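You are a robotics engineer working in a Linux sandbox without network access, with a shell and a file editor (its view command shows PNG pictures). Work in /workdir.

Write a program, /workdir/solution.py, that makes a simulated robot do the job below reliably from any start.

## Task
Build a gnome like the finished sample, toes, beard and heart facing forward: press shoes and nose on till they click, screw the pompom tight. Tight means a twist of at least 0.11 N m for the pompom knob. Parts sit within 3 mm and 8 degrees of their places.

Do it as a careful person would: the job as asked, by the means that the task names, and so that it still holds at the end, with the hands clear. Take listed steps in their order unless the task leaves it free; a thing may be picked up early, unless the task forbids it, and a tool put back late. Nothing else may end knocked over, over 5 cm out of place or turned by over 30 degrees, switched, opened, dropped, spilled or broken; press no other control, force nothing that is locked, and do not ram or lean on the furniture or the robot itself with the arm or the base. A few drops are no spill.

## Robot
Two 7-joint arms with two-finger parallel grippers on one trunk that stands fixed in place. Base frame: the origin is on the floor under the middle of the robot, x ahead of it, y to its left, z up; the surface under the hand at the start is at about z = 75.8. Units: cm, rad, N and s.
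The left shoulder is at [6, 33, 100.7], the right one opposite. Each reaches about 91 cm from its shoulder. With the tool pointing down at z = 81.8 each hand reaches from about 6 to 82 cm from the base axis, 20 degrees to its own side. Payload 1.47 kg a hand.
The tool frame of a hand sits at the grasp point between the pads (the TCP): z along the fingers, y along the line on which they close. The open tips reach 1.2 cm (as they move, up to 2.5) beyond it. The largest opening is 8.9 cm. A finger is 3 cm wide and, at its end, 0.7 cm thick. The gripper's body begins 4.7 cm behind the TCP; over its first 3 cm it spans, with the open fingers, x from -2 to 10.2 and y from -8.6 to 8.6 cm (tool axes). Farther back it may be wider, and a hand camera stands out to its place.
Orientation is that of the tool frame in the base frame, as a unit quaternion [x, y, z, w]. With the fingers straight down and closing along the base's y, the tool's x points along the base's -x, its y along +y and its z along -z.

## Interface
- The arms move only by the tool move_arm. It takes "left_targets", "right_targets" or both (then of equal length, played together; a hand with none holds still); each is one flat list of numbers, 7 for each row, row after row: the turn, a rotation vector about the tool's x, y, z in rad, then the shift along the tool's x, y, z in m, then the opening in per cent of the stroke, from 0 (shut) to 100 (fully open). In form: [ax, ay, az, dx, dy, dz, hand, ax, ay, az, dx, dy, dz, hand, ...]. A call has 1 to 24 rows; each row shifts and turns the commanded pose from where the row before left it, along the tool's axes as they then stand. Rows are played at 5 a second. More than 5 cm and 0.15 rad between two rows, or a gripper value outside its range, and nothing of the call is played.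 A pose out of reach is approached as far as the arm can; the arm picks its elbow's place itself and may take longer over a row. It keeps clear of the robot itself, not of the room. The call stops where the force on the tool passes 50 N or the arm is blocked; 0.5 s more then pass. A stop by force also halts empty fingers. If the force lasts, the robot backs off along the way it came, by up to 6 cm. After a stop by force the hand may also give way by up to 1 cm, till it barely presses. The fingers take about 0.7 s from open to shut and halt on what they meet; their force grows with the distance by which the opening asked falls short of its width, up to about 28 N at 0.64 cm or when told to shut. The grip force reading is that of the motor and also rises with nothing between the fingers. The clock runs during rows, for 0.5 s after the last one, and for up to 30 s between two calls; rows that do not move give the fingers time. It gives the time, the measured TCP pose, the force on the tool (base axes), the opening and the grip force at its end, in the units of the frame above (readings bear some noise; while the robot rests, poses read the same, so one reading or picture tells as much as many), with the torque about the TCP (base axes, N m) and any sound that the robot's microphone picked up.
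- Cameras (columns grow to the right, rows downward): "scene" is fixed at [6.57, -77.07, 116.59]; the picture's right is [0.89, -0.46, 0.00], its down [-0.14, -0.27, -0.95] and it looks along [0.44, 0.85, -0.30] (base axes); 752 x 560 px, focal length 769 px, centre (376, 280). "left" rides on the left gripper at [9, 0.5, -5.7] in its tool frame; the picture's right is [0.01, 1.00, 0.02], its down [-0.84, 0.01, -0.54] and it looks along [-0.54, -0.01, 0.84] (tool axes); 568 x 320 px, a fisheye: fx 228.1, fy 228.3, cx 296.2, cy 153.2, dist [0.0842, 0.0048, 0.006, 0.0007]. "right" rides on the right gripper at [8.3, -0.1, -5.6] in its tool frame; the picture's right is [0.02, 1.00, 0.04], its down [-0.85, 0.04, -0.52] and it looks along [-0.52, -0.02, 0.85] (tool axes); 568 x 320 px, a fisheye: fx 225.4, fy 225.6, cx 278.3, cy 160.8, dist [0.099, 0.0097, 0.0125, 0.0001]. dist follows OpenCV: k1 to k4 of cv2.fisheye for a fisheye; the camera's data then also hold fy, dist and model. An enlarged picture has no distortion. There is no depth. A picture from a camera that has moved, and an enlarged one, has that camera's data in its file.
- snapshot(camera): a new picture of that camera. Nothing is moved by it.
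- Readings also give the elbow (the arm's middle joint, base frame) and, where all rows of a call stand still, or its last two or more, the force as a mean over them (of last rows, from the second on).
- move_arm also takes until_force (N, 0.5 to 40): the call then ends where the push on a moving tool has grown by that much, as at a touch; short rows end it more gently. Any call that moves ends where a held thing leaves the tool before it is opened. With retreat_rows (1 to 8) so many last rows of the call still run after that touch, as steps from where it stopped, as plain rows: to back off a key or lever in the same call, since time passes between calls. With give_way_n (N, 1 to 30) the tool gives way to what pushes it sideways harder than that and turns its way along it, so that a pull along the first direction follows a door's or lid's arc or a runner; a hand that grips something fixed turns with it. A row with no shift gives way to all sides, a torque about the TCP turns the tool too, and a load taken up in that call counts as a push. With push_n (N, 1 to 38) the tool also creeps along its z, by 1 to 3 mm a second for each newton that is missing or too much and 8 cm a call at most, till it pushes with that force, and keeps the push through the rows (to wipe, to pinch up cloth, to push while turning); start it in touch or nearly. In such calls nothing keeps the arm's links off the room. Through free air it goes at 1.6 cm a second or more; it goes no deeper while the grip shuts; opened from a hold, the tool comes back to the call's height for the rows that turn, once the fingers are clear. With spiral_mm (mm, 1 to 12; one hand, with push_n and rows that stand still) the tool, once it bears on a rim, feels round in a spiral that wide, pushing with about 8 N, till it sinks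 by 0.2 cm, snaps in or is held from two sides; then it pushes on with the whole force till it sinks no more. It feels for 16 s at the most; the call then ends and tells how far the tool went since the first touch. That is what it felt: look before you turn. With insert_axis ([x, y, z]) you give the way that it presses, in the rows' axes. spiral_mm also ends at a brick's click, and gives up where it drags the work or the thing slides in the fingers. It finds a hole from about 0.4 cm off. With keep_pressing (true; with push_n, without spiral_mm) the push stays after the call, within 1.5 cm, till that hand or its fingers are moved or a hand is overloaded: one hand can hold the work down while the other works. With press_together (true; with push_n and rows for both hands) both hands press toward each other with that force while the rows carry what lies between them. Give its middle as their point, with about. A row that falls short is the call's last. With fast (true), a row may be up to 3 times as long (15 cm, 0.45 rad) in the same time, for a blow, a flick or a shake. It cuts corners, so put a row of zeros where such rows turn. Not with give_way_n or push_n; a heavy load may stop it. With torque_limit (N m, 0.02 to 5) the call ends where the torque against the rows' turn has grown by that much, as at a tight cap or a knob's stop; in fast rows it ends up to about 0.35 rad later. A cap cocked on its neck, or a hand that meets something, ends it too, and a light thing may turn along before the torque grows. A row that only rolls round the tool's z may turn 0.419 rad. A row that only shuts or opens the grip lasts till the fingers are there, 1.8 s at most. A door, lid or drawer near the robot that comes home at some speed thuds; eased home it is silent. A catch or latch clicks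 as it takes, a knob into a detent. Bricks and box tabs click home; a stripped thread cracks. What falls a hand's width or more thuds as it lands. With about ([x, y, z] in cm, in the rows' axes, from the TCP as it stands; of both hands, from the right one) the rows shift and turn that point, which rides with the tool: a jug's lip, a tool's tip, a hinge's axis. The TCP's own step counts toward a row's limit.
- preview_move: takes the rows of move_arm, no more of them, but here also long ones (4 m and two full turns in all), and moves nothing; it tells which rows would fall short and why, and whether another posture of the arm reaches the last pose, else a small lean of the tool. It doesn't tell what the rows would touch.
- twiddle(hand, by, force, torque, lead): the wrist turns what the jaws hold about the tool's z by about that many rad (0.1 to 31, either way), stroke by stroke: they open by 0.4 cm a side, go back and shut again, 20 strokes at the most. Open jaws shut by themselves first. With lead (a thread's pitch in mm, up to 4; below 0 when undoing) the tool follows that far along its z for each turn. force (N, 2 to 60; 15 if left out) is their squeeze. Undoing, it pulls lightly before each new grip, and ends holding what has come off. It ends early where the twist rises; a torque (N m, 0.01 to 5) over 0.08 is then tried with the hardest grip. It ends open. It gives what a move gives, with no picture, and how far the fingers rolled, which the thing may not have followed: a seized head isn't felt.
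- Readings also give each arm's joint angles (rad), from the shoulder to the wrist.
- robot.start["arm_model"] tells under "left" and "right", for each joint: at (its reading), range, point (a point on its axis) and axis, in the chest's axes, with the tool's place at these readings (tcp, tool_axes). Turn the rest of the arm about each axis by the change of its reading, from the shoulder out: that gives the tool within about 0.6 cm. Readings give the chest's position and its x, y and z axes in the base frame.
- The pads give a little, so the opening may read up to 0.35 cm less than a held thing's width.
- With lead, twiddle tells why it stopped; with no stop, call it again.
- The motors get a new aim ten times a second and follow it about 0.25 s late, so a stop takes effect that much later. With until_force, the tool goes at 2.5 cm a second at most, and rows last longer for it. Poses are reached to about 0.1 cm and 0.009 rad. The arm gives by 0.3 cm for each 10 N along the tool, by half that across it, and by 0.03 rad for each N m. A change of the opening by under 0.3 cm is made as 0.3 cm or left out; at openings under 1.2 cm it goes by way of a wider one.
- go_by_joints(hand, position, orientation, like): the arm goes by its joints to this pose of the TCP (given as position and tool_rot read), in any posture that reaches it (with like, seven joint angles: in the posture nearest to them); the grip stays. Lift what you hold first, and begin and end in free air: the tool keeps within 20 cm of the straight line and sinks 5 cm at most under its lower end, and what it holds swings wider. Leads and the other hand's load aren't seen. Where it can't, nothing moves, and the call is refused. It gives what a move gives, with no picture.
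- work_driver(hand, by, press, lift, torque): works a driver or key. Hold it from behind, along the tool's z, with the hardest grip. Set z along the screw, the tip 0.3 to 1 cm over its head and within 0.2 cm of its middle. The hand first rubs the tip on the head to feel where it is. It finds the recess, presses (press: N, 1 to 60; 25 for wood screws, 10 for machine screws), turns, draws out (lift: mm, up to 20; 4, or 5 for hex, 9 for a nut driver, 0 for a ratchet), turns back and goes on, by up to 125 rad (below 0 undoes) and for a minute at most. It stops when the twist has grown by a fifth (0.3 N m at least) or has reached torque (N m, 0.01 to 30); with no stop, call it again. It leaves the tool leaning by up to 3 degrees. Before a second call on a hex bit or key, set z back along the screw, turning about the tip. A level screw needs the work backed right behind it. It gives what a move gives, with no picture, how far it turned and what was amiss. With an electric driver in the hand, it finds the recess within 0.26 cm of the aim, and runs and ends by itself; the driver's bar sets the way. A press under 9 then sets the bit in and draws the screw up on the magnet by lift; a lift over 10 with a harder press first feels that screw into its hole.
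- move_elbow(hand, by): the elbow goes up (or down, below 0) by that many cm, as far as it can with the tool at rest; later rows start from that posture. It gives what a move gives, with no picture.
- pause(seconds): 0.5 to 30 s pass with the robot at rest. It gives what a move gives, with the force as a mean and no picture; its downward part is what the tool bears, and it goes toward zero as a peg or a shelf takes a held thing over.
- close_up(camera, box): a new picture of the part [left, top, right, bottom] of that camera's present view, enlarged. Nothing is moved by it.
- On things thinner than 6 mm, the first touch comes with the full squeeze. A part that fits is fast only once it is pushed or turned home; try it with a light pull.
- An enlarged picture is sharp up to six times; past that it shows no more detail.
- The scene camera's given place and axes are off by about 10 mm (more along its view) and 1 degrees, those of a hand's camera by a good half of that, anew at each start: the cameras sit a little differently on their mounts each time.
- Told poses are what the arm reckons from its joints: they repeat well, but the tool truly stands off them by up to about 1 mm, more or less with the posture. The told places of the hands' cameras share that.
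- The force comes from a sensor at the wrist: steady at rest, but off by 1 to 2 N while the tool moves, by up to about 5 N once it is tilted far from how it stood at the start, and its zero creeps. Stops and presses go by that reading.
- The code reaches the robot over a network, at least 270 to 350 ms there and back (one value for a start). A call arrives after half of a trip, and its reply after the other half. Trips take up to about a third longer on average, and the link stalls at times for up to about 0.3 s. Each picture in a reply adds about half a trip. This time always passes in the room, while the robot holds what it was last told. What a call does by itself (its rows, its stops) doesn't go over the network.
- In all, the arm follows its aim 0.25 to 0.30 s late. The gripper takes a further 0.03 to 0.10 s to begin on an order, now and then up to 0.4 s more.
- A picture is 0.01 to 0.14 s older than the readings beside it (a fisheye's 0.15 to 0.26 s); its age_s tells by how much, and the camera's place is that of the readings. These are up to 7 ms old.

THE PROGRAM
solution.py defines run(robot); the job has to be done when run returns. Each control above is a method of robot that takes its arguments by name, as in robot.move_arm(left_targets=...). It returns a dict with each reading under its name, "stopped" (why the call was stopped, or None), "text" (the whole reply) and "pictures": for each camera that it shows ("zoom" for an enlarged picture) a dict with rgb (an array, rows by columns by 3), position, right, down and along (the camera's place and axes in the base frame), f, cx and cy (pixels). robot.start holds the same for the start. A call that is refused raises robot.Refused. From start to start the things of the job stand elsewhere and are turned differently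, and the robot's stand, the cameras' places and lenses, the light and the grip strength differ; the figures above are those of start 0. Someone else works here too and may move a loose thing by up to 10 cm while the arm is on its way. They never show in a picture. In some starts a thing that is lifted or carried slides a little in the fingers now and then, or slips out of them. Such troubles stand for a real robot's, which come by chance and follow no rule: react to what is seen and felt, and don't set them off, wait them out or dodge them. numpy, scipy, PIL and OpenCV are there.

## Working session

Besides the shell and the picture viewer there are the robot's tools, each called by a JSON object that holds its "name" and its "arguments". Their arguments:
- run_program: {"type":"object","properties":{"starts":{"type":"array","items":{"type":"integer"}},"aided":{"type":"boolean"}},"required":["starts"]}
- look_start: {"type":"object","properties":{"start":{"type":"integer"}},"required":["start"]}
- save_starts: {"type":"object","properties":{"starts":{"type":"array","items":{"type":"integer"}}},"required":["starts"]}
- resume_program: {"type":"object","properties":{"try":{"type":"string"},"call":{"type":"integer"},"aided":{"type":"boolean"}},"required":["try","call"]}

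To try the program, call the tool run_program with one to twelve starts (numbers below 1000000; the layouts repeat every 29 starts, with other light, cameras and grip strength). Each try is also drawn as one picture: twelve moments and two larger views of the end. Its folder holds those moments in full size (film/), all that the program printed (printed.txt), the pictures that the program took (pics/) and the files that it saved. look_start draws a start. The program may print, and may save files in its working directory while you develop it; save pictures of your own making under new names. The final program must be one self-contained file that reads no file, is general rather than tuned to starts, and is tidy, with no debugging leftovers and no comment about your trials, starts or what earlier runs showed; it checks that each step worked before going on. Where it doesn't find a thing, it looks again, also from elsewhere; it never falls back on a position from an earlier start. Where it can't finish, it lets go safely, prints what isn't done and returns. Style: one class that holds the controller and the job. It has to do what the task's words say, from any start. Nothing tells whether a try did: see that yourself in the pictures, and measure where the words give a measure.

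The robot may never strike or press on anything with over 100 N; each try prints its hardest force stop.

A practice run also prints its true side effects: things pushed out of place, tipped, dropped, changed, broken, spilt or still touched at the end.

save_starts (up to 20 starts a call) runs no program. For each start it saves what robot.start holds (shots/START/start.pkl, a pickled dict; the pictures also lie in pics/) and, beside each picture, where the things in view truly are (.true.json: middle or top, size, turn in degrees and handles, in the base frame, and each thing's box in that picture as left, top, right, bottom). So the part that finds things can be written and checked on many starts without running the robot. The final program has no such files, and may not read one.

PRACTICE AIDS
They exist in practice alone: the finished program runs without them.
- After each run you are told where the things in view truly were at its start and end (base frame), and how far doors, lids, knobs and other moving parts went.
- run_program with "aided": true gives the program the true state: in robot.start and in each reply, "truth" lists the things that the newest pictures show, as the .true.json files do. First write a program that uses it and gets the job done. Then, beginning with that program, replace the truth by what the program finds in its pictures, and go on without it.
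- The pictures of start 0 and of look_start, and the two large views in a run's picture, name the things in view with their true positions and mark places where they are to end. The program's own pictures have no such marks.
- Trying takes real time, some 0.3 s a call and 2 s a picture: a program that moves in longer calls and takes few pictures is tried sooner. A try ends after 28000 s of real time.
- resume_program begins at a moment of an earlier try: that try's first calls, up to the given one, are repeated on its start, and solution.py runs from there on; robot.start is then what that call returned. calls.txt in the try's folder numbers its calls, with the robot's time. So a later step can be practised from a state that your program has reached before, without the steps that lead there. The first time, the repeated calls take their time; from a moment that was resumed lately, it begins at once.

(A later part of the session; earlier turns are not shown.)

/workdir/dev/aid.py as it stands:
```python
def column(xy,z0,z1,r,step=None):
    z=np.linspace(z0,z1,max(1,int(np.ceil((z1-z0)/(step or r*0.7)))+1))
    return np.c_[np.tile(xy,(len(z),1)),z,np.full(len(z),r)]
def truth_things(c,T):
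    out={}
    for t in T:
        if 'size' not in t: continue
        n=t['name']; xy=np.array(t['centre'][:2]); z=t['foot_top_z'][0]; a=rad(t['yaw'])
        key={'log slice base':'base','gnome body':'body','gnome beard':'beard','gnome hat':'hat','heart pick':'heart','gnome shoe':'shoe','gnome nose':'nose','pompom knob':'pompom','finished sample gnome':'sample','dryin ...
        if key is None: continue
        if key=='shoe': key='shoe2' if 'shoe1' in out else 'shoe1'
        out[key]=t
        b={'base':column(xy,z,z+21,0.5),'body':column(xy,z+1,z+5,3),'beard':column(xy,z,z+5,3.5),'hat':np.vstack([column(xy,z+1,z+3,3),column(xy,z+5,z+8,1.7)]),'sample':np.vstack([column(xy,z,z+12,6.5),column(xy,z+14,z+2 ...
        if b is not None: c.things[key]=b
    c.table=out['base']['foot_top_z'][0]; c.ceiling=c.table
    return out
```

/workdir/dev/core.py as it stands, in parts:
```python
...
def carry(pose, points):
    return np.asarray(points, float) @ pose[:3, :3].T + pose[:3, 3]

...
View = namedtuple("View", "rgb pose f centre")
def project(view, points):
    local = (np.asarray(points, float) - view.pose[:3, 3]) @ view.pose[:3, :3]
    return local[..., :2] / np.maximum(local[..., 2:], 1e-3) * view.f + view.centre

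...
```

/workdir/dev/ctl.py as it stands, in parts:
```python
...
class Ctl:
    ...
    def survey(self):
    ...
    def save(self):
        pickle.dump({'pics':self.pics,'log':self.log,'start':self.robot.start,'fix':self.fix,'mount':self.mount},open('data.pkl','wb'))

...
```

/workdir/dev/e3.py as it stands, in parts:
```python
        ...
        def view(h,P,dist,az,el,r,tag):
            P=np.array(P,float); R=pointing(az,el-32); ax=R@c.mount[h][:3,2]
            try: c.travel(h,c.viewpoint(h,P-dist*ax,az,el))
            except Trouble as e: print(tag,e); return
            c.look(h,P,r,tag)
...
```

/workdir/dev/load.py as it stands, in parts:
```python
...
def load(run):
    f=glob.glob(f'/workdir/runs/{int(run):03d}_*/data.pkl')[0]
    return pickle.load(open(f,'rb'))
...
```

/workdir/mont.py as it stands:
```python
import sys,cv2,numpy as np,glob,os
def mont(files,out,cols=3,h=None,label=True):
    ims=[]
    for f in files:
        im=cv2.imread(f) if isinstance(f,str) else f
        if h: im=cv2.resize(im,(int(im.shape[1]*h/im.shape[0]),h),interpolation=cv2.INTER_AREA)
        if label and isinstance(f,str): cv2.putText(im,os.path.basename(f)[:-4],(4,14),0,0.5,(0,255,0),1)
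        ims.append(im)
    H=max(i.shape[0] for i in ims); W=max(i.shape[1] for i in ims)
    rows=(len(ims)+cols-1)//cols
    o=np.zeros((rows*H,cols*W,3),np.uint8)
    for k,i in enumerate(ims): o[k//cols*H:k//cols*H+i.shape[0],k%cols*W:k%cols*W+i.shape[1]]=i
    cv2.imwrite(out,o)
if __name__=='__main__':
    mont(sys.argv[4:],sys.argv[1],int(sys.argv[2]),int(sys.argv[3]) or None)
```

```bash
cd /workdir; head -c 3000 runs/006*/printed.txt
```

```text
posture differs [ 0.185 -0.093 -0.152  1.983  0.082  0.768  0.387] [ 0.031 -0.091 -0.003  1.983  0.101  0.767  0.378]
tracks 572 good 470 [132  64 134 205 174 160 205 136] med 0.1571642444823359 sd [0.073 0.077 0.126 0.038 0.042 0.073] x [ 0.795  0.645  0.482  0.104 -0.239 -0.55 ] dev rms 0.29944080906470066
mat z 76.08244479965218
tracks 369 good 308 [ 98  54  28 161 133 138  98  60] med 0.13857898789529782 sd [0.086 0.078 0.132 0.038 0.048 0.073] x [-0.235 -0.375  0.445 -0.054  0.084  1.032] dev rms 0.17957717456550237
mat z 76.08840641496474
posture differs [-0.398 -0.466  0.885  2.662 -0.593 -0.232 -2.22 ] [-0.377 -0.459  0.895  2.677 -0.461 -0.235 -2.335]
body out of the right arm's reach
hat out of the right arm's reach
posture differs [ 0.342  0.007 -0.279  2.517 -0.335 -0.066 -1.147] [ 0.458  0.008 -0.403  2.513 -0.395 -0.062 -1.092]
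beard it found no way there; nothing moved
sample out of the left arm's reach
shoe1 #86 155.7 r [ 61.81 -26.85  78.7 ] F [-0.5, 0.0, 0.1] T [0.0, -0.05, 0.01] w 2.48 28.3
lifted #87 157.6 r [ 61.84 -26.88  90.72] F [-0.1, 0.1, 0.0] T [-0.01, 0.01, 0.01] w 2.48 27.5
posture differs [ 0.339 -0.15   0.07   2.039  0.82   1.482 -0.756] [ 0.447 -0.149 -0.029  2.04   0.808  1.472 -0.749]
down #106 190.5 r [ 61.84 -26.9   78.71] F [-0.2, 0.0, 2.3] T [0.0, 0.0, 0.01] w 2.44 28.1
nose #116 209.4 r [43.08  3.61 78.92] F [-0.4, -0.2, 0.3] T [0.02, -0.04, 0.0] w 2.16 28.1
lifted #117 211.2 r [43.06  3.59 90.96] F [-0.4, -0.2, 0.2] T [0.03, -0.04, -0.01] w 2.16 27.7
posture differs [ 0.517 -0.101 -0.15   2.269  1.07   1.264 -0.723] [ 0.391 -0.098 -0.028  2.268  1.08   1.273 -0.727]
down #136 246.5 r [43.13  3.64 78.84] F [-0.1, 0.2, 0.8] T [0.0, -0.03, 0.01] w 2.11 27.8
pompom #146 264.3 l [41.25 25.43 79.2 ] F [-0.5, -0.2, 0.2] T [0.01, -0.07, 0.0] w 2.93 28.2
lifted #147 266.2 l [41.3  25.34 91.2 ] F [-0.2, -0.4, 0.0] T [0.05, -0.03, 0.0] w 2.93 28.0
down #165 300.1 l [41.25 25.42 79.09] F [-0.2, -0.4, 0.2] T [0.05, -0.02, -0.01] w 2.93 28.0
hat #175 316.1 r [ 40.28 -18.69  85.05] F [-0.5, 0.2, 0.4] T [-0.04, -0.06, 0.01] w 2.76 27.7
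lifted #176 317.9 r [ 40.29 -18.64  97.08] F [-0.5, 0.4, -0.1] T [-0.06, -0.06, 0.0] w 2.76 28.0
down #192 348.7 r [ 40.31 -18.73  85.81] F [-0.6, 0.3, 0.1] T [-0.05, -0.06, 0.0] w 2.37 28.1 stopped in row 1 (right hand): the force on the tool changed by as much as was asked; the commanded pose now lies on the row's line, as far along as the tool got
body #202 365.4 r [ 45.91 -26.72  82.61] F [-0.5, 0.4, 0.4] T [-0.06, -0.05, 0.0] w 5.52 28.0
lifted #203 367.2 r [ 45.84 -26.69  94.58] F [-0.6, 0.2, -0.3] T [-0.04, -0.07, 0.0] w 5.52 28.2
down #221 398.4 r [ 45.9  -26.7   83.11] F [-0.7, -0.2, 1.1] T [-0.01, -0.01, 0.03] w 5.45 24.9 stopped in row 2 (right hand): the force on the tool changed by as much as was asked; the commanded pose now lies on the row's line, as far along as the tool got
posture differs [0.051 0.005 0.131 2.059 0.003 1.077 0.25 ] [ 0.185  0.008 -0.     2.057  0.     1.077
```

```bash
cd /workdir
cd dev; cat > ld.py <<'E'
import sys; sys.path.insert(0,'/workdir'); sys.path.insert(0,'/workdir/dev')
from core import *
import glob
from mont import mont
def load(run):
    d=pickle.load(open(glob.glob(f'/workdir/runs/{int(run):03d}_*/data.pkl')[0],'rb'))
    for p in d['pics']: p['view']=View(*p['view'])
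    return d
def show(ims,out='a',cols=4,h=None,labels=None):
    o=[]
    for k,im in enumerate(ims):
        im=np.ascontiguousarray(im[...,::-1]).copy()
        if labels is not None: cv2.putText(im,str(labels[k]),(4,18),0,0.6,(0,255,0),2)
        o.append(im)
    mont(o,f'/workdir/pics/{out}.png',cols,h)
def showp(P,idx,out='a',cols=4,h=None,gain=1):
    show([(255*(P[i]['view'].rgb/255.)**(1/gain)).astype(np.uint8) for i in idx],out,cols,h,[f"{i} {P[i]['tag']}" for i in idx])
def rect(view,o,a,b,ra,rb,ppc=30,grid=1.0,gain=1.0):
    u=np.arange(ra[0],ra[1],1/ppc); v=np.arange(rb[1],rb[0],-1/ppc)
    X=np.array(o)+u[None,:,None]*np.array(a)+v[:,None,None]*np.array(b)
    uv=project(view,X).astype(np.float32)
    im=cv2.remap(view.rgb,uv[...,0],uv[...,1],cv2.INTER_CUBIC)
    im=(255*(im/255.)**(1/gain)).astype(np.uint8)
    if grid:
        ov=im.copy()
        for k in np.arange(np.ceil(ra[0]/grid),ra[1]/grid):
            x=int(round((k*grid-ra[0])*ppc)); cv2.line(ov,(x,0),(x,len(v)),(0,255,255) if k else (255,0,0),1)
        for k in np.arange(np.ceil(rb[0]/grid),rb[1]/grid):
            y=int(round((rb[1]-k*grid)*ppc)); cv2.line(ov,(0,y),(len(u),y),(0,255,255) if k else (255,0,0),1)
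        im=cv2.addWeighted(im,0.75,ov,0.25,0)
        st=max(1,int(np.ceil(34/(ppc*grid))))
        for k in np.arange(np.ceil(ra[0]/grid),ra[1]/grid):
            if k%st==0: cv2.putText(im,'%g'%round(k*grid,2),(int((k*grid-ra[0])*ppc)-6,len(v)-4),0,0.4,(255,255,0),1)
        for k in np.arange(np.ceil(rb[0]/grid),rb[1]/grid):
            if k%st==0: cv2.putText(im,'%g'%round(k*grid,2),(0,int((rb[1]-k*grid)*ppc)+4),0,0.4,(255,255,0),1)
    return im
E
python3 -c "
from ld import *
d=load(6); P=d['pics']
print([(i,p['tag']) for i,p in enumerate(P) if p['tag']!='survey'])
showp(P,[i for i,p in enumerate(P) if 'shown' in p['tag']],cols=4,h=480,gain=1.3)
showp(P,[i for i,p in enumerate(P) if p['tag']!='survey' and ' ' not in p['tag']],'b',cols=5,h=420)
"
```

```text
[(16, 'base'), (17, 'base'), (18, 'pegs'), (19, 'tip'), (20, 'shoe'), (21, 'shoe'), (22, 'heart'), (23, 'beard'), (24, 'sample'), (25, 'shoe1 hover'), (26, 'shoe1 own'), (27, 'shoe1 shown'), (28, 'shoe1 shown'), (29, 'nose hover'), (30, 'nose own'), (31, 'nose shown'), (32, 'nose shown'), (33, 'pompom hover'), (34, 'pompom own'), (35, 'pompom shown'), (36, 'pompom shown'), (37, 'hat hover'), (38, 'hat own'), (39, 'hat shown'), (40, 'hat shown'), (41, 'body hover'), (42, 'body own'), (43, 'body shown'), (44, 'body shown'), (45, 'beard hover'), (46, 'beard own'), (47, 'beard shown'), (48, 'beard shown')]
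```

View /workdir/pics/a.png

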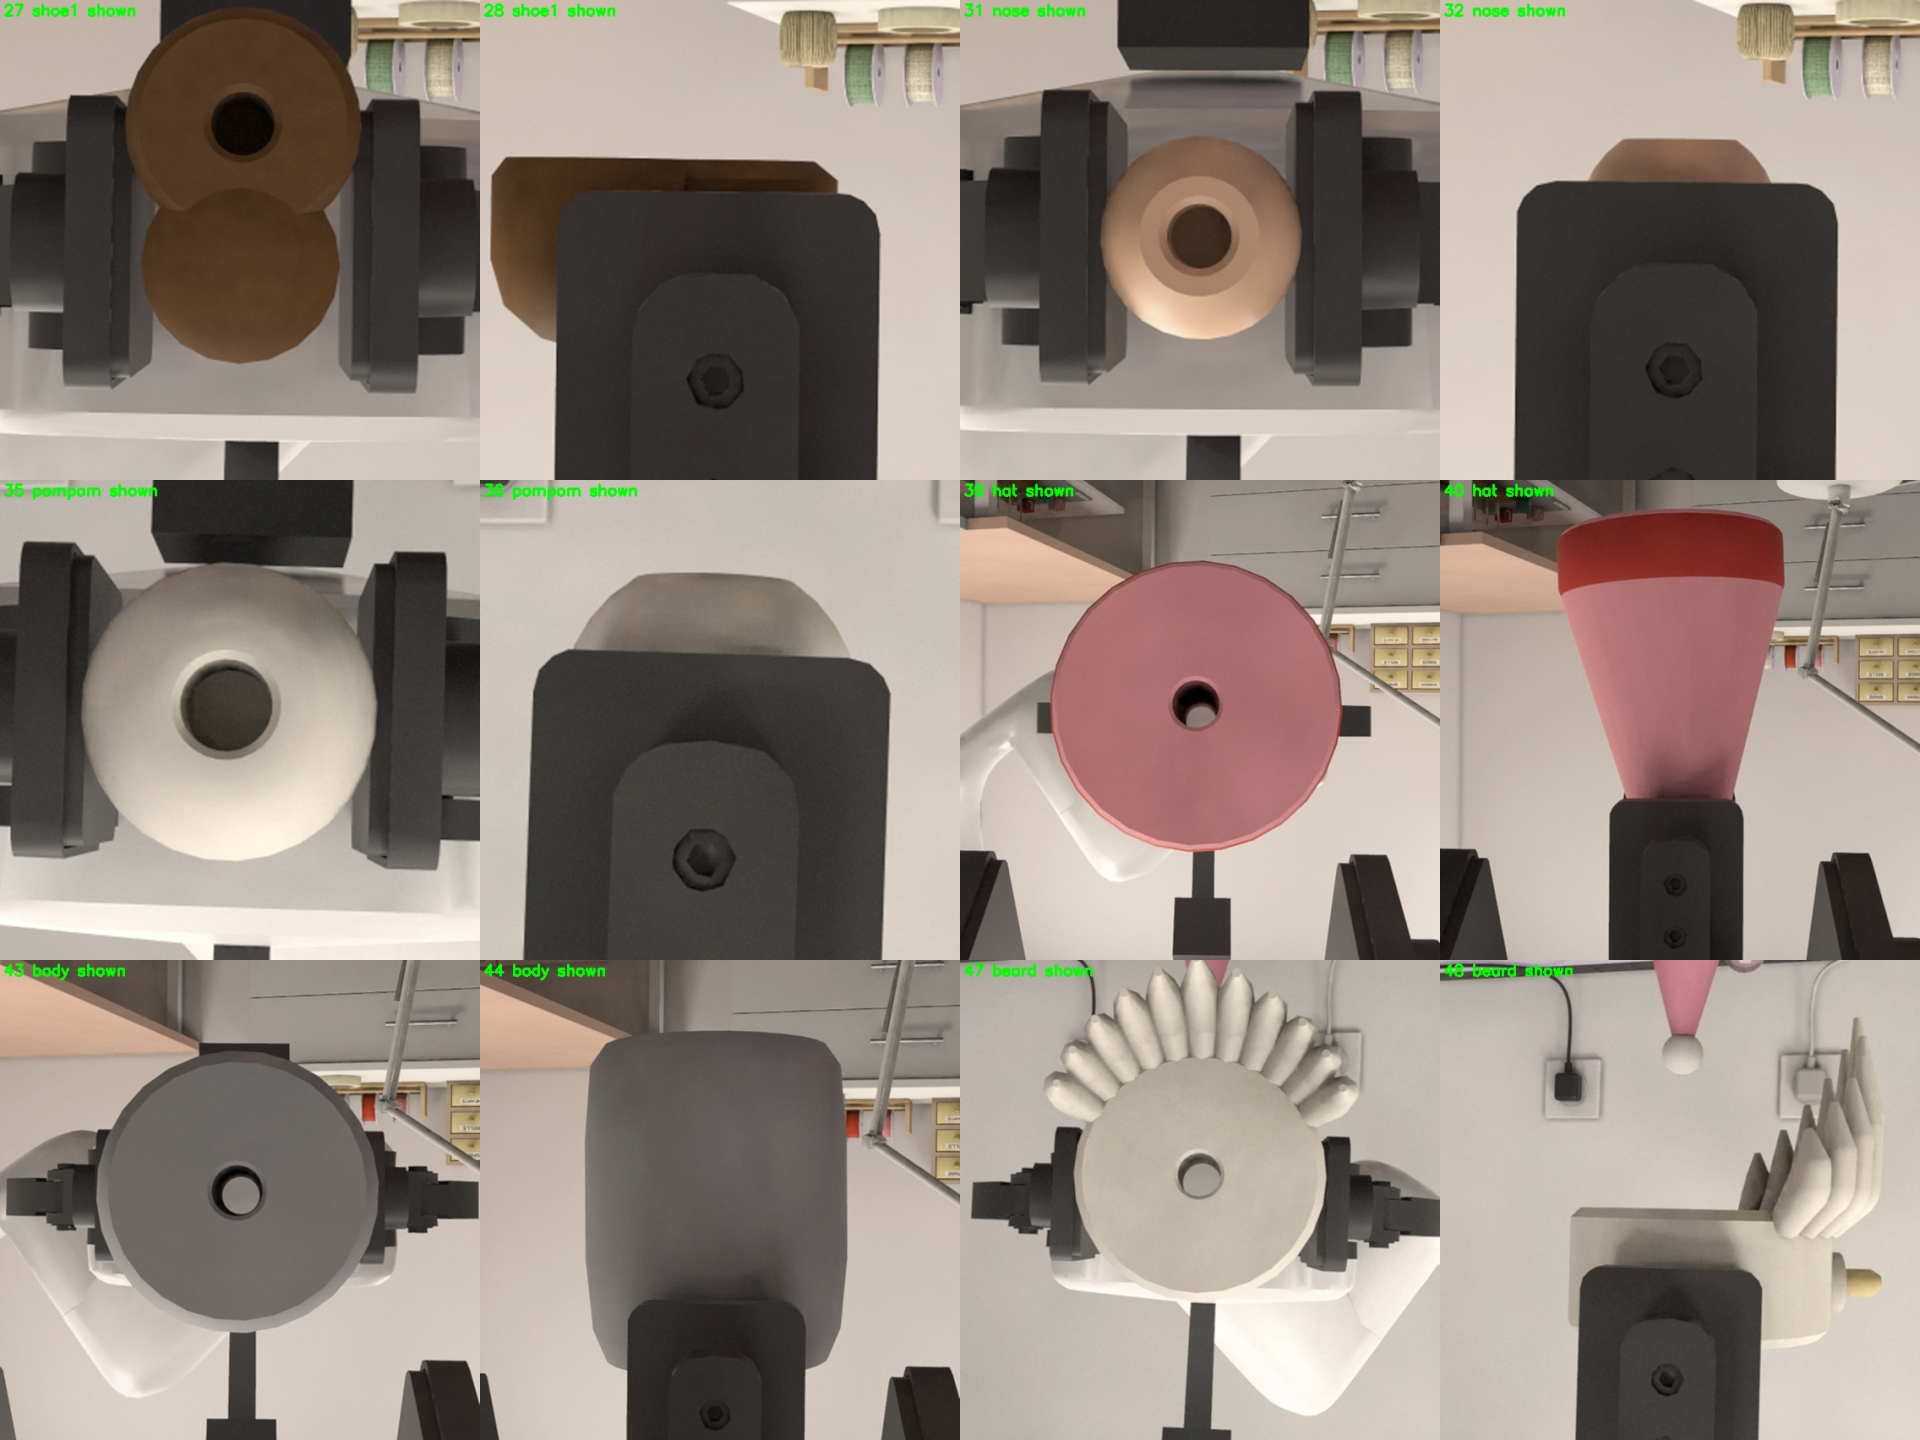

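View /workdir/pics/b.png

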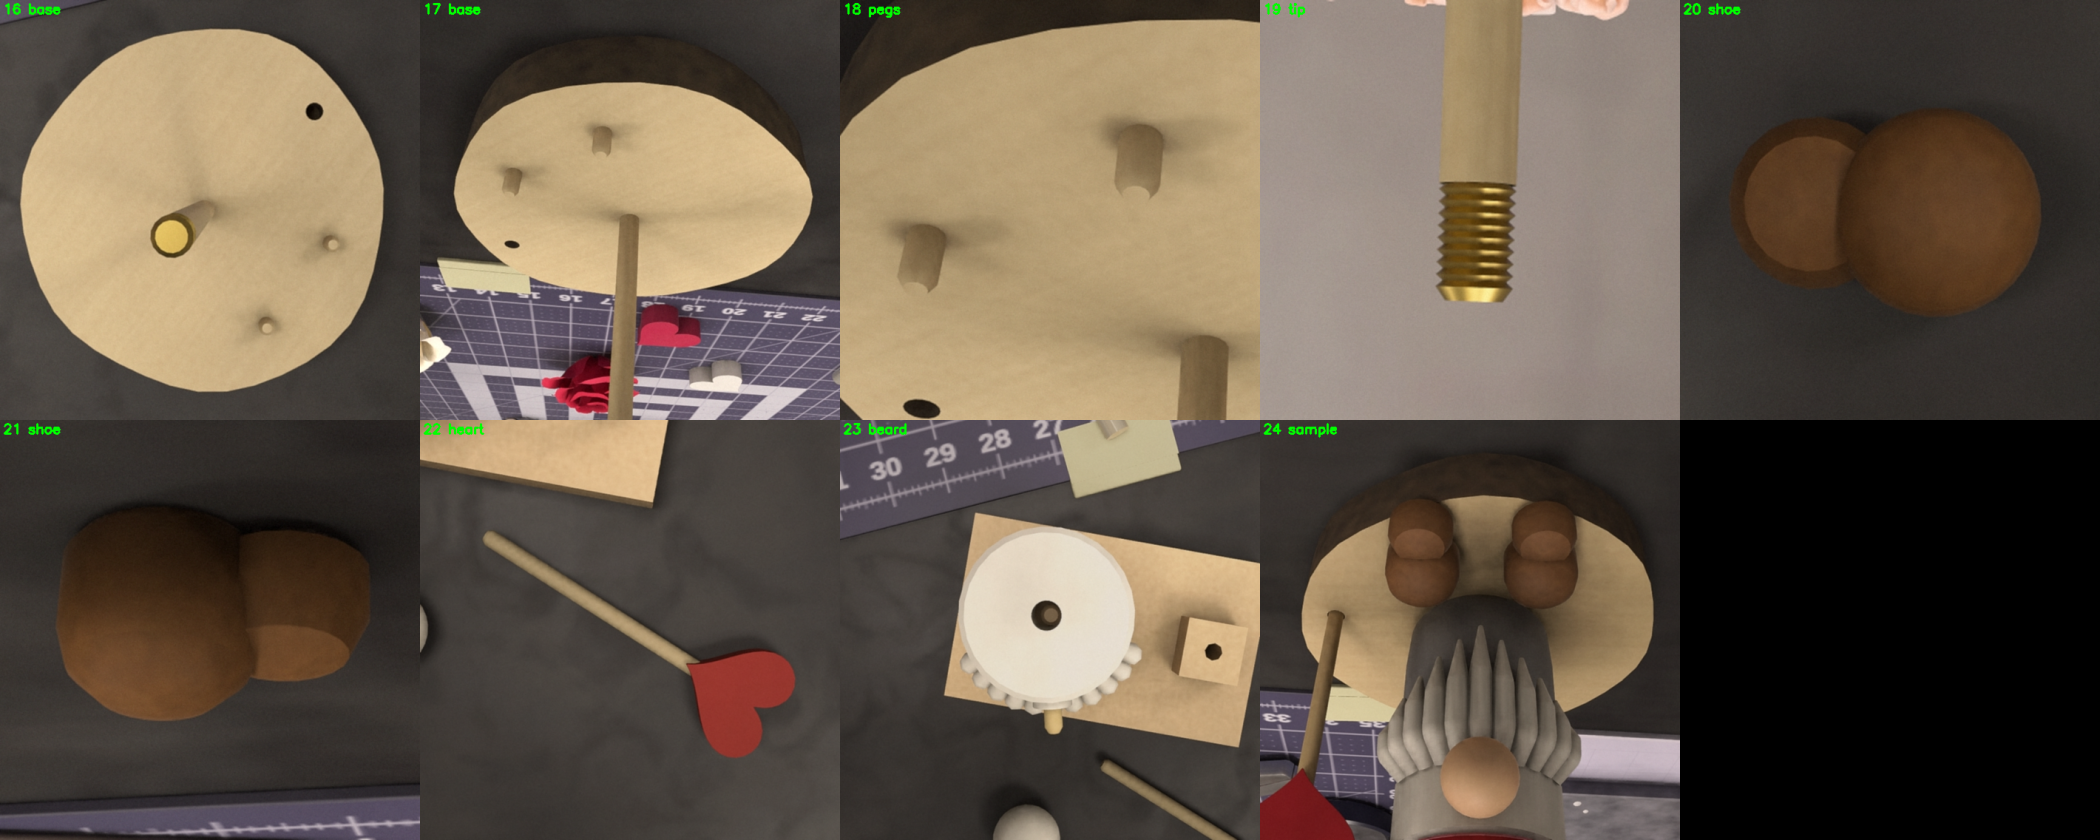

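```bash
cd /workdir/dev; python3 -c "
from ld import *
d=load(6); P=d['pics']
ims=[]
def side(i,h,ra,rb,ppc,g):
    T=P[i]['tool'][h]; return rect(P[i]['view'],T[:3,3],T[:3,0],T[:3,2],ra,rb,ppc,g,1.3)
def under(i,h,z,r,ppc,g):
    T=P[i]['tool'][h]; return rect(P[i]['view'],carry(T,[0,0,z]),T[:3,0],T[:3,1],(-r,r),(-r,r),ppc,g,1.3)
ims=[side(40,'right',(-4,4),(0,11),64,.5),side(44,'right',(-4,4),(-1,8),72,.5),side(48,'left',(-5.2,3.2),(-0.5,8.5),76,.5)]
show(ims,'a',3)
ims=[under(27,'right',2.9,2.7,90,.25),under(31,'right',3.1,1.3,187,.25),under(35,'left',3.4,1.7,143,.25),under(43,'right',7.1,3.2,76,.5)]
show(ims,'b',4)
"
```

```text
(no output)
```

View /workdir/pics/a.png

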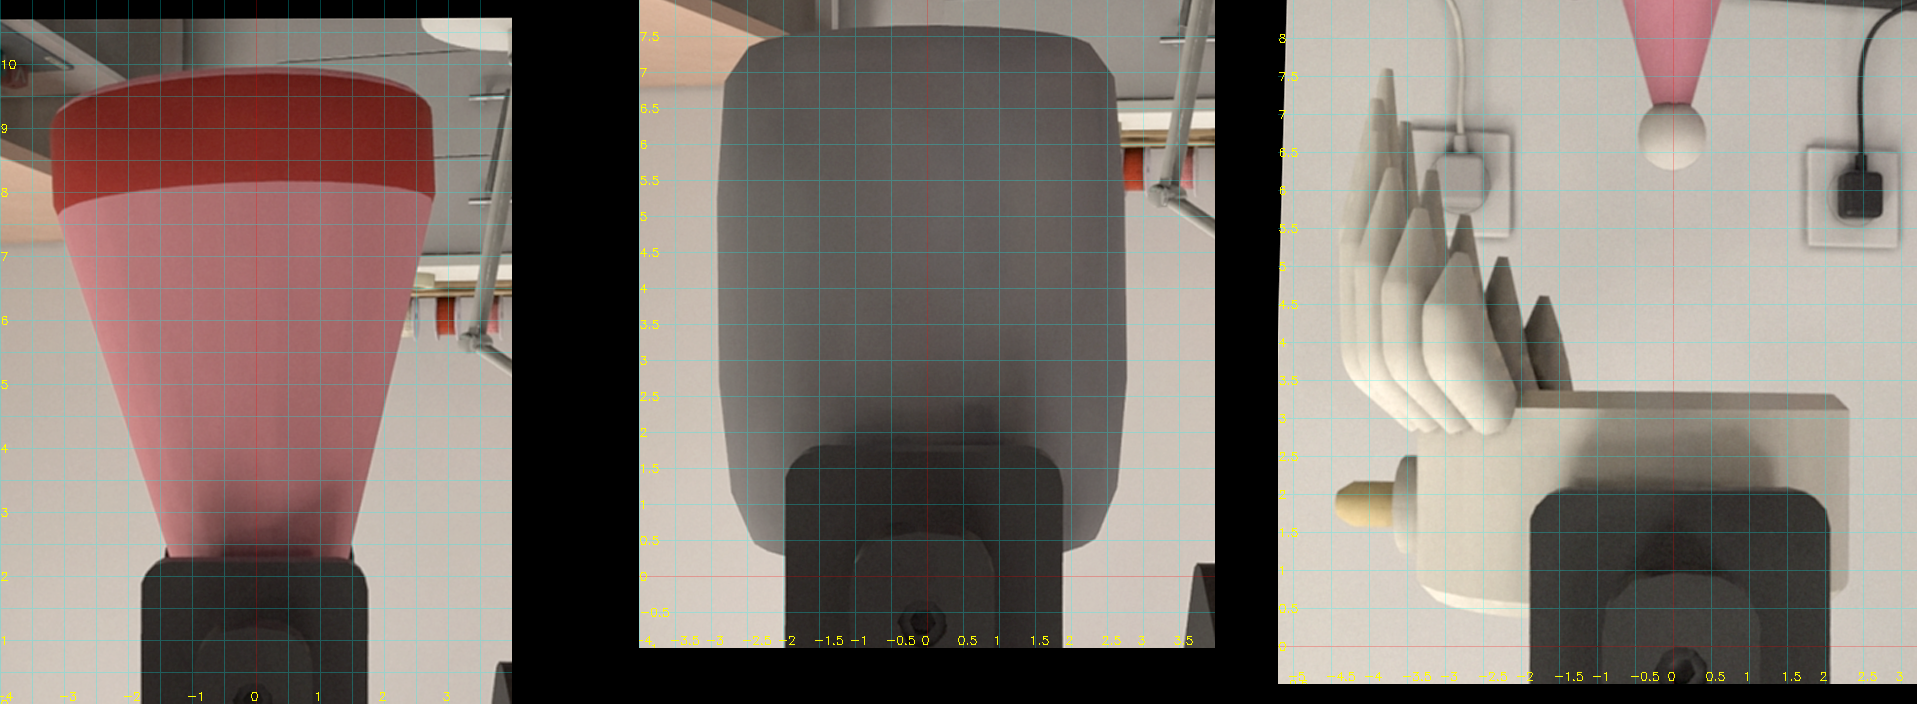

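View /workdir/pics/b.png

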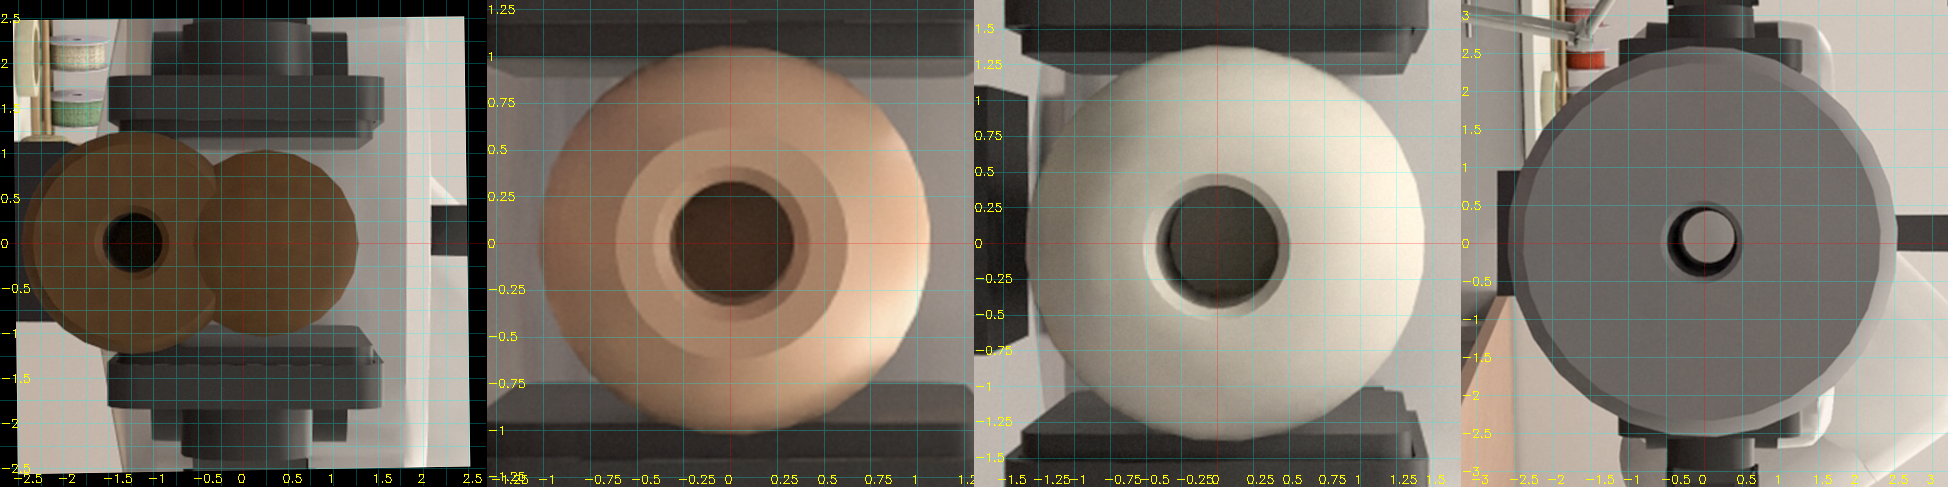

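```bash
cd /workdir
cat > dev/e4.py <<'E'
def run(robot):
    c=Ctl(robot)
    try: c.survey()
    finally: c.save()
E
cat dev/core.py dev/ctl.py dev/aid.py dev/e4.py > solution.py
```

```text
(no output)
```

{"name": "run_program", "arguments": {"starts": [37,68,33,98,136,162]}}

```text
start 37: the program ran to its end; ended at 88 s after 50 calls; force stops 0; side effects: none; picture: runs/007_start37/film.png
truly, at the start (base frame, cm): log slice base middle [64.4, -5.0, 85.8], turned -117.0 degrees; gnome body middle [59.0, -25.7, 78.4], turned 103.0 degrees; gnome beard middle [72.7, 15.3, 81.0], turned -109.0 degrees; gnome hat middle [50.5, -30.7, 79.5], turned 90.0 degrees; heart pick middle [60.6, 14.6, 75.7], turned -176.0 degrees; gnome shoe middle [53.4, -23.3, 76.1], turned -55.0 degrees; gnome shoe middle [52.4, -10.4, 76.1], turned 14.0 degrees; gnome nose middle [56.3, -39.9, 76.1], turned 59.0 degrees; pompom knob middle [57.6, -16.5, 76.5], turned -40.0 degrees; sample sign middle [64.2, 26.6, 77.1], turned -78.0 degrees; drying stand middle [72.4, 12.9, 79.2], turned -101.0 degrees; finished sample gnome middle [75.9, 32.9, 86.6], turned -104.0 degrees
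truly, at the end (base frame, cm): log slice base middle [64.4, -5.0, 85.8], turned -117.0 degrees; gnome body middle [59.0, -25.7, 78.4], turned 103.0 degrees; gnome beard middle [72.7, 15.3, 81.0], turned -109.0 degrees; gnome hat middle [50.5, -30.7, 79.5], turned 90.0 degrees; heart pick middle [60.6, 14.6, 75.7], turned -176.0 degrees; gnome shoe middle [53.4, -23.3, 76.1], turned -55.0 degrees; gnome shoe middle [52.4, -10.4, 76.1], turned 14.0 degrees; gnome nose middle [56.3, -39.9, 76.1], turned 59.0 degrees; pompom knob middle [57.6, -16.5, 76.5], turned -40.0 degrees
truly, parts that move: heat tool switch slides from 0 (shut) to 13 (open) mm: -0 at the start, -0 to -0 on the way, -0 at the end
posture differs [ 0.192 -0.082 -0.145  1.979  0.079  0.754  0.403] [ 0.047 -0.078 -0.002  1.976  0.09   0.759  0.4  ]
tracks 163 good 110 [47 17 12 31 37 47 32 14] med 0.3431250460958041 sd [0.154 0.113 0.16  0.058 0.076 0.089] x [ 0.022 -0.137 -0.638  0.07  -0.606 -1.031] dev rms 0.1537935193905144
mat z 75.34287301829096
tracks 255 good 215 [ 60  48  15 101  97  94 112  17] med 0.19881177436677488 sd [0.1   0.105 0.144 0.052 0.053 0.081] x [ 0.298 -0.67  -0.786  0.218  0.034 -0.254] dev rms 0.3327484165804068
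mat z 75.4181091685261

start 68: the program ran to its end; ended at 85 s after 50 calls; force stops 0; side effects: none; picture: runs/007_start68/film.png
truly, at the start (base frame, cm): log slice base middle [67.7, 6.3, 87.3], turned 12.0 degrees; gnome body middle [63.5, -25.7, 79.9], turned -126.0 degrees; gnome beard middle [66.7, 24.2, 82.6], turned -102.0 degrees; gnome hat middle [68.7, -14.2, 81.0], turned -21.0 degrees; heart pick middle [53.3, -7.5, 77.2], turned 66.0 degrees; gnome shoe middle [57.0, -13.4, 77.7], turned -33.0 degrees; gnome shoe middle [77.1, -11.9, 77.7], turned 30.0 degrees; gnome nose middle [54.4, 26.1, 77.6], turned -81.0 degrees; pompom knob middle [71.9, -19.4, 78.0], turned 141.0 degrees; sample sign middle [49.1, 38.0, 78.6], turned -83.0 degrees; drying stand middle [66.9, 21.7, 80.7], turned -89.0 degrees; finished sample gnome middle [59.6, 43.9, 88.1], turned -67.0 degrees; pliers middle [75.2, 31.0, 77.7], turned 100.0 degrees
truly, at the end (base frame, cm): log slice base middle [67.7, 6.3, 87.3], turned 12.0 degrees; gnome body middle [63.5, -25.7, 79.9], turned -126.0 degrees; gnome beard middle [66.7, 24.2, 82.6], turned -102.0 degrees; gnome hat middle [68.7, -14.2, 81.0], turned -21.0 degrees; heart pick middle [53.3, -7.5, 77.2], turned 66.0 degrees; gnome shoe middle [57.0, -13.4, 77.7], turned -33.0 degrees; gnome shoe middle [77.1, -11.9, 77.7], turned 30.0 degrees; gnome nose middle [54.4, 26.1, 77.6], turned -81.0 degrees; pompom knob middle [71.9, -19.4, 78.0], turned 141.0 degrees; sample sign middle [49.1, 38.0, 78.6], turned -83.0 degrees; finished sample gnome middle [59.6, 43.9, 88.1], turned -67.0 degrees
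truly, parts that move: heat tool switch slides from 0 (shut) to 13 (open) mm: 0 at the start, 0 to 0 on the way, 0 at the end
tracks 215 good 154 [59 27 13 35 66 68 46  8] med 0.25996226270170053 sd [0.133 0.125 0.158 0.06  0.066 0.089] x [ 0.117  0.463 -1.118 -0.214  0.157  0.697] dev rms 0.21803874409220306
mat z 76.88783777022707
tracks 129 good 101 [48 20 16 21 40 48 31 13] med 0.22201895818431455 sd [0.113 0.14  0.162 0.067 0.059 0.085] x [ 0.405  0.611 -0.268  0.691  0.807  1.105] dev rms 0.213850139071892
mat z 77.1069716364778

start 33: the program ran to its end; ended at 85 s after 49 calls; force stops 0; side effects: none; picture: runs/007_start33/film.png
truly, at the start (base frame, cm): log slice base middle [38.9, -27.7, 87.3], turned -99.0 degrees; gnome body middle [43.2, -3.8, 79.9], turned -66.0 degrees; gnome beard middle [49.5, 14.5, 82.5], turned -84.0 degrees; gnome hat middle [51.6, -21.9, 81.0], turned 147.0 degrees; heart pick middle [38.1, 9.0, 77.2], turned -15.0 degrees; gnome shoe middle [50.5, -12.2, 77.6], turned -65.0 degrees; gnome shoe middle [34.6, -5.0, 77.6], turned 24.0 degrees; gnome nose middle [42.9, -10.4, 77.6], turned -51.0 degrees; pompom knob middle [35.1, -13.0, 78.0], turned -102.0 degrees; drying stand middle [49.8, 12.0, 80.7], turned -84.0 degrees; loose rose head middle [64.9, -24.8, 78.8], turned -111.0 degrees; spare floral wire middle [62.8, -45.7, 77.0]; loose rose head middle [61.7, -16.7, 78.8], turned -23.0 degrees; loose rose head middle [68.7, -38.1, 78.8], turned -141.0 degrees; small wooden heart middle [64.6, -4.0, 77.5], turned 72.0 degrees; finished sample gnome middle [51.6, 33.8, 88.1], turned -85.0 degrees
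truly, at the end (base frame, cm): log slice base middle [38.9, -27.7, 87.3], turned -99.0 degrees; gnome body middle [43.2, -3.8, 79.9], turned -66.0 degrees; gnome beard middle [49.5, 14.5, 82.5], turned -84.0 degrees; gnome hat middle [51.6, -21.9, 81.0], turned 147.0 degrees; heart pick middle [38.1, 9.0, 77.2], turned -15.0 degrees; gnome shoe middle [50.5, -12.2, 77.6], turned -65.0 degrees; gnome shoe middle [34.6, -5.0, 77.6], turned 24.0 degrees; gnome nose middle [42.9, -10.4, 77.6], turned -51.0 degrees; pompom knob middle [35.1, -13.0, 78.0], turned -102.0 degrees; sample sign middle [37.6, 37.2, 78.6], turned -127.0 degrees; finished sample gnome middle [51.6, 33.8, 88.1], turned -85.0 degrees; heat tool switch middle [48.5, 60.5, 82.1], slid to -0.0 (shut 0.0, open 1.3); craft heat tool middle [47.3, 57.8, 79.3], turned -114.0 degrees
truly, parts that move: heat tool switch slides from 0 (shut) to 13 (open) mm: -0 at the start, -0 to -0 on the way, -0 at the end
posture differs [ 0.192 -0.098 -0.147  1.997  0.07   0.752  0.412] [ 0.042 -0.093 -0.003  1.991  0.094  0.76   0.393]
tracks 470 good 384 [ 60  67 181 215 172 147  77  67] med 0.15843719165480197 sd [0.083 0.089 0.124 0.041 0.047 0.071] x [ 0.48   0.248 -0.777 -0.204 -0.259  0.124] dev rms 0.23124291397723426
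mat z 76.7722477217797
tracks 598 good 501 [172  94 112 233 175 175 171 149] med 0.18110599335258565 sd [0.07  0.07  0.125 0.035 0.039 0.073] x [ 0.307 -0.193  0.322 -0.29   0.332 -0.279] dev rms 0.3720827265688101
mat z 76.76888614681717

start 98: the program ran to its end; ended at 82 s after 49 calls; force stops 0; side effects: none; picture: runs/007_start98/film.png
truly, at the start (base frame, cm): log slice base middle [67.9, -11.4, 87.6], turned 180.0 degrees; gnome body middle [48.7, -33.6, 80.2], turned -94.0 degrees; gnome beard middle [77.2, 8.5, 82.8], turned -107.0 degrees; gnome hat middle [58.3, -47.0, 81.3], turned 121.0 degrees; heart pick middle [58.7, 9.9, 77.5], turned 177.0 degrees; gnome shoe middle [55.8, -12.1, 77.9], turned -155.0 degrees; gnome shoe middle [56.6, -2.9, 77.9], turned 35.0 degrees; gnome nose middle [58.9, -21.7, 77.9], turned -80.0 degrees; pompom knob middle [64.3, 4.8, 78.3], turned -64.0 degrees; sample sign middle [64.5, 30.3, 78.9], turned -109.0 degrees; drying stand middle [76.6, 6.1, 81.0], turned -107.0 degrees; finished sample gnome middle [79.5, 26.1, 88.4], turned -94.0 degrees
truly, at the end (base frame, cm): log slice base middle [67.9, -11.4, 87.6], turned 180.0 degrees; gnome body middle [48.7, -33.6, 80.2], turned -94.0 degrees; gnome beard middle [77.2, 8.5, 82.8], turned -107.0 degrees; gnome hat middle [58.3, -47.0, 81.3], turned 121.0 degrees; heart pick middle [58.7, 9.9, 77.5], turned 177.0 degrees; gnome shoe middle [55.8, -12.1, 77.9], turned -155.0 degrees; gnome shoe middle [56.6, -2.9, 77.9], turned 35.0 degrees; gnome nose middle [58.9, -21.7, 77.9], turned -80.0 degrees; pompom knob middle [64.3, 4.8, 78.3], turned -64.0 degrees
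truly, parts that move: heat tool switch slides from 0 (shut) to 13 (open) mm: 0 at the start, 0 to 0 on the way, 0 at the end
posture differs [ 0.18  -0.089 -0.147  1.995  0.086  0.749  0.389] [ 0.032 -0.085 -0.003  1.993  0.102  0.751  0.377]
tracks 83 good 59 [25 11 15 27  9 15 14  5] med 0.26447711621649306 sd [0.208 0.256 0.192 0.122 0.095 0.106] x [-0.371 -0.113  0.583  0.416 -0.095 -0.936] dev rms 0.14490051200158147
mat z 78.45860140637544
tracks 169 good 139 [39 19  9 60 54 57 62 14] med 0.2091974847139228 sd [0.134 0.116 0.162 0.06  0.067 0.088] x [-0.19   0.09   0.149  0.371  0.292 -0.069] dev rms 0.4187432678891261
mat z 77.13248612716728

start 136: the program ran to its end; ended at 85 s after 49 calls; force stops 0; side effects: none; picture: runs/007_start136/film.png
truly, at the start (base frame, cm): log slice base middle [48.9, 6.8, 86.9], turned 0.0 degrees; gnome body middle [48.0, -17.6, 79.5], turned -62.0 degrees; gnome beard middle [46.3, 32.4, 82.2], turned -63.0 degrees; gnome hat middle [49.6, -7.7, 80.6], turned 115.0 degrees; heart pick middle [34.0, 30.5, 76.8], turned -76.0 degrees; gnome shoe middle [37.0, 2.1, 77.3], turned 103.0 degrees; gnome shoe middle [36.6, 6.2, 77.3], turned -85.0 degrees; gnome nose middle [38.4, 13.2, 77.2], turned -156.0 degrees; pompom knob middle [36.2, 19.4, 77.6], turned 97.0 degrees; finished sample gnome middle [40.5, 45.8, 87.7], turned -61.0 degrees; sample sign middle [27.1, 39.2, 78.2], turned -76.0 degrees; drying stand middle [46.9, 30.0, 80.3], turned -78.0 degrees; loose rose head middle [67.8, -9.3, 78.4], turned -126.0 degrees; small wooden heart middle [65.3, 10.5, 77.1], turned 92.0 degrees; loose rose head middle [71.1, 3.6, 78.4], turned -26.0 degrees; pliers middle [55.4, 35.0, 77.3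], turned 108.0 degrees
truly, at the end (base frame, cm): log slice base middle [48.9, 6.8, 86.9], turned 0.0 degrees; gnome body middle [48.0, -17.6, 79.5], turned -62.0 degrees; gnome beard middle [46.3, 32.4, 82.2], turned -63.0 degrees; gnome hat middle [49.6, -7.7, 80.6], turned 115.0 degrees; heart pick middle [34.0, 30.5, 76.8], turned -76.0 degrees; gnome shoe middle [37.0, 2.1, 77.3], turned 103.0 degrees; gnome shoe middle [36.6, 6.2, 77.3], turned -85.0 degrees; gnome nose middle [38.4, 13.2, 77.2], turned -156.0 degrees; pompom knob middle [36.2, 19.4, 77.6], turned 97.0 degrees; finished sample gnome middle [40.5, 45.8, 87.7], turned -61.0 degrees; sample sign middle [27.1, 39.2, 78.2], turned -76.0 degrees; heat tool switch middle [37.4, 67.0, 81.7], slid to -0.0 (shut 0.0, open 1.3); craft heat tool middle [36.2, 64.3, 78.9], turned -112.0 degrees; drying stand middle [46.9, 30.0, 80.3], turned -78.0 degrees; pliers middle [55.4, 35.0, 77.3], turned 108.0 degrees
truly, parts that move: heat tool switch slides from 0 (shut) to 13 (open) mm: -0 at the start, -0 to -0 on the way, -0 at the end
tracks 484 good 403 [123  88 120 167 126 133 175 108] med 0.1452684929076618 sd [0.077 0.078 0.127 0.037 0.043 0.074] x [ 0.58   0.301  0.855 -0.38  -0.238 -0.88 ] dev rms 0.28737079001225097
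mat z 76.47975750147069
tracks 399 good 322 [ 88  46  40 191 148 169  87  32] med 0.16899693265126353 sd [0.095 0.092 0.131 0.046 0.052 0.079] x [-0.518 -0.667 -1.402 -0.12   0.155  0.057] dev rms 0.3925427359753722
mat z 76.39095630577016

start 162: the program ran to its end; ended at 88 s after 49 calls; force stops 0; side effects: none; picture: runs/007_start162/film.png
truly, at the start (base frame, cm): log slice base middle [53.6, -6.9, 87.2], turned -111.0 degrees; gnome body middle [43.5, -33.3, 79.8], turned -77.0 degrees; gnome beard middle [55.0, 11.6, 82.4], turned -93.0 degrees; gnome hat middle [57.3, -17.9, 80.9], turned -49.0 degrees; heart pick middle [42.3, 6.4, 77.1], turned -15.0 degrees; gnome shoe middle [41.0, -14.9, 77.5], turned 129.0 degrees; gnome shoe middle [35.5, -24.0, 77.5], turned 19.0 degrees; gnome nose middle [43.1, -18.6, 77.5], turned -25.0 degrees; pompom knob middle [46.4, 20.5, 77.8], turned -8.0 degrees; sample sign middle [42.9, 29.7, 78.5], turned -89.0 degrees; finished sample gnome middle [58.6, 32.9, 88.0], turned -84.0 degrees; drying stand middle [55.0, 9.1, 80.6], turned -93.0 degrees; small wooden heart middle [65.7, -9.2, 77.4], turned 60.0 degrees; loose rose head middle [65.6, -26.2, 78.7], turned -118.0 degrees; loose rose head middle [67.8, -17.9, 78.7], turned -68.0 degrees
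truly, at the end (base frame, cm): log slice base middle [53.6, -6.9, 87.2], turned -111.0 degrees; gnome body middle [43.5, -33.3, 79.8], turned -77.0 degrees; gnome beard middle [55.0, 11.6, 82.4], turned -93.0 degrees; gnome hat middle [57.3, -17.9, 80.9], turned -49.0 degrees; heart pick middle [42.3, 6.4, 77.1], turned -15.0 degrees; gnome shoe middle [41.0, -14.9, 77.5], turned 129.0 degrees; gnome shoe middle [35.5, -24.0, 77.5], turned 19.0 degrees; gnome nose middle [43.1, -18.6, 77.5], turned -25.0 degrees; pompom knob middle [46.4, 20.5, 77.8], turned -8.0 degrees; sample sign middle [42.9, 29.7, 78.5], turned -89.0 degrees; spare floral wire middle [52.2, -51.3, 76.7]; finished sample gnome middle [58.6, 32.9, 88.0], turned -84.0 degrees
truly, parts that move: heat tool switch slides from 0 (shut) to 13 (open) mm: -0 at the start, -0 to -0 on the way, -0 at the end
posture differs [ 0.195 -0.093 -0.15   2.002  0.07   0.747  0.407] [ 0.042 -0.092 -0.003  2.003  0.095  0.747  0.39 ]
tracks 368 good 282 [ 54  53  57 139 152 117  51  28] med 0.22675049437432604 sd [0.1   0.082 0.13  0.039 0.051 0.074] x [ 0.661  0.61  -0.149 -0.085 -0.256  1.025] dev rms 0.25863201038832456
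mat z 76.81329825152893
tracks 461 good 369 [146  49  23 141 112 125 135 156] med 0.25174982409395696 sd [0.084 0.089 0.131 0.042 0.045 0.074] x [ 0.177  0.874  0.597 -1.032  0.388  0.138] dev rms 0.2762754467690019
mat z 76.68905530287215
```

```bash
cd /workdir; ls runs
```

```text
003_start0
004_start0
005_start29
006_start0
007_start136
007_start162
007_start33
007_start37
007_start68
007_start98
```

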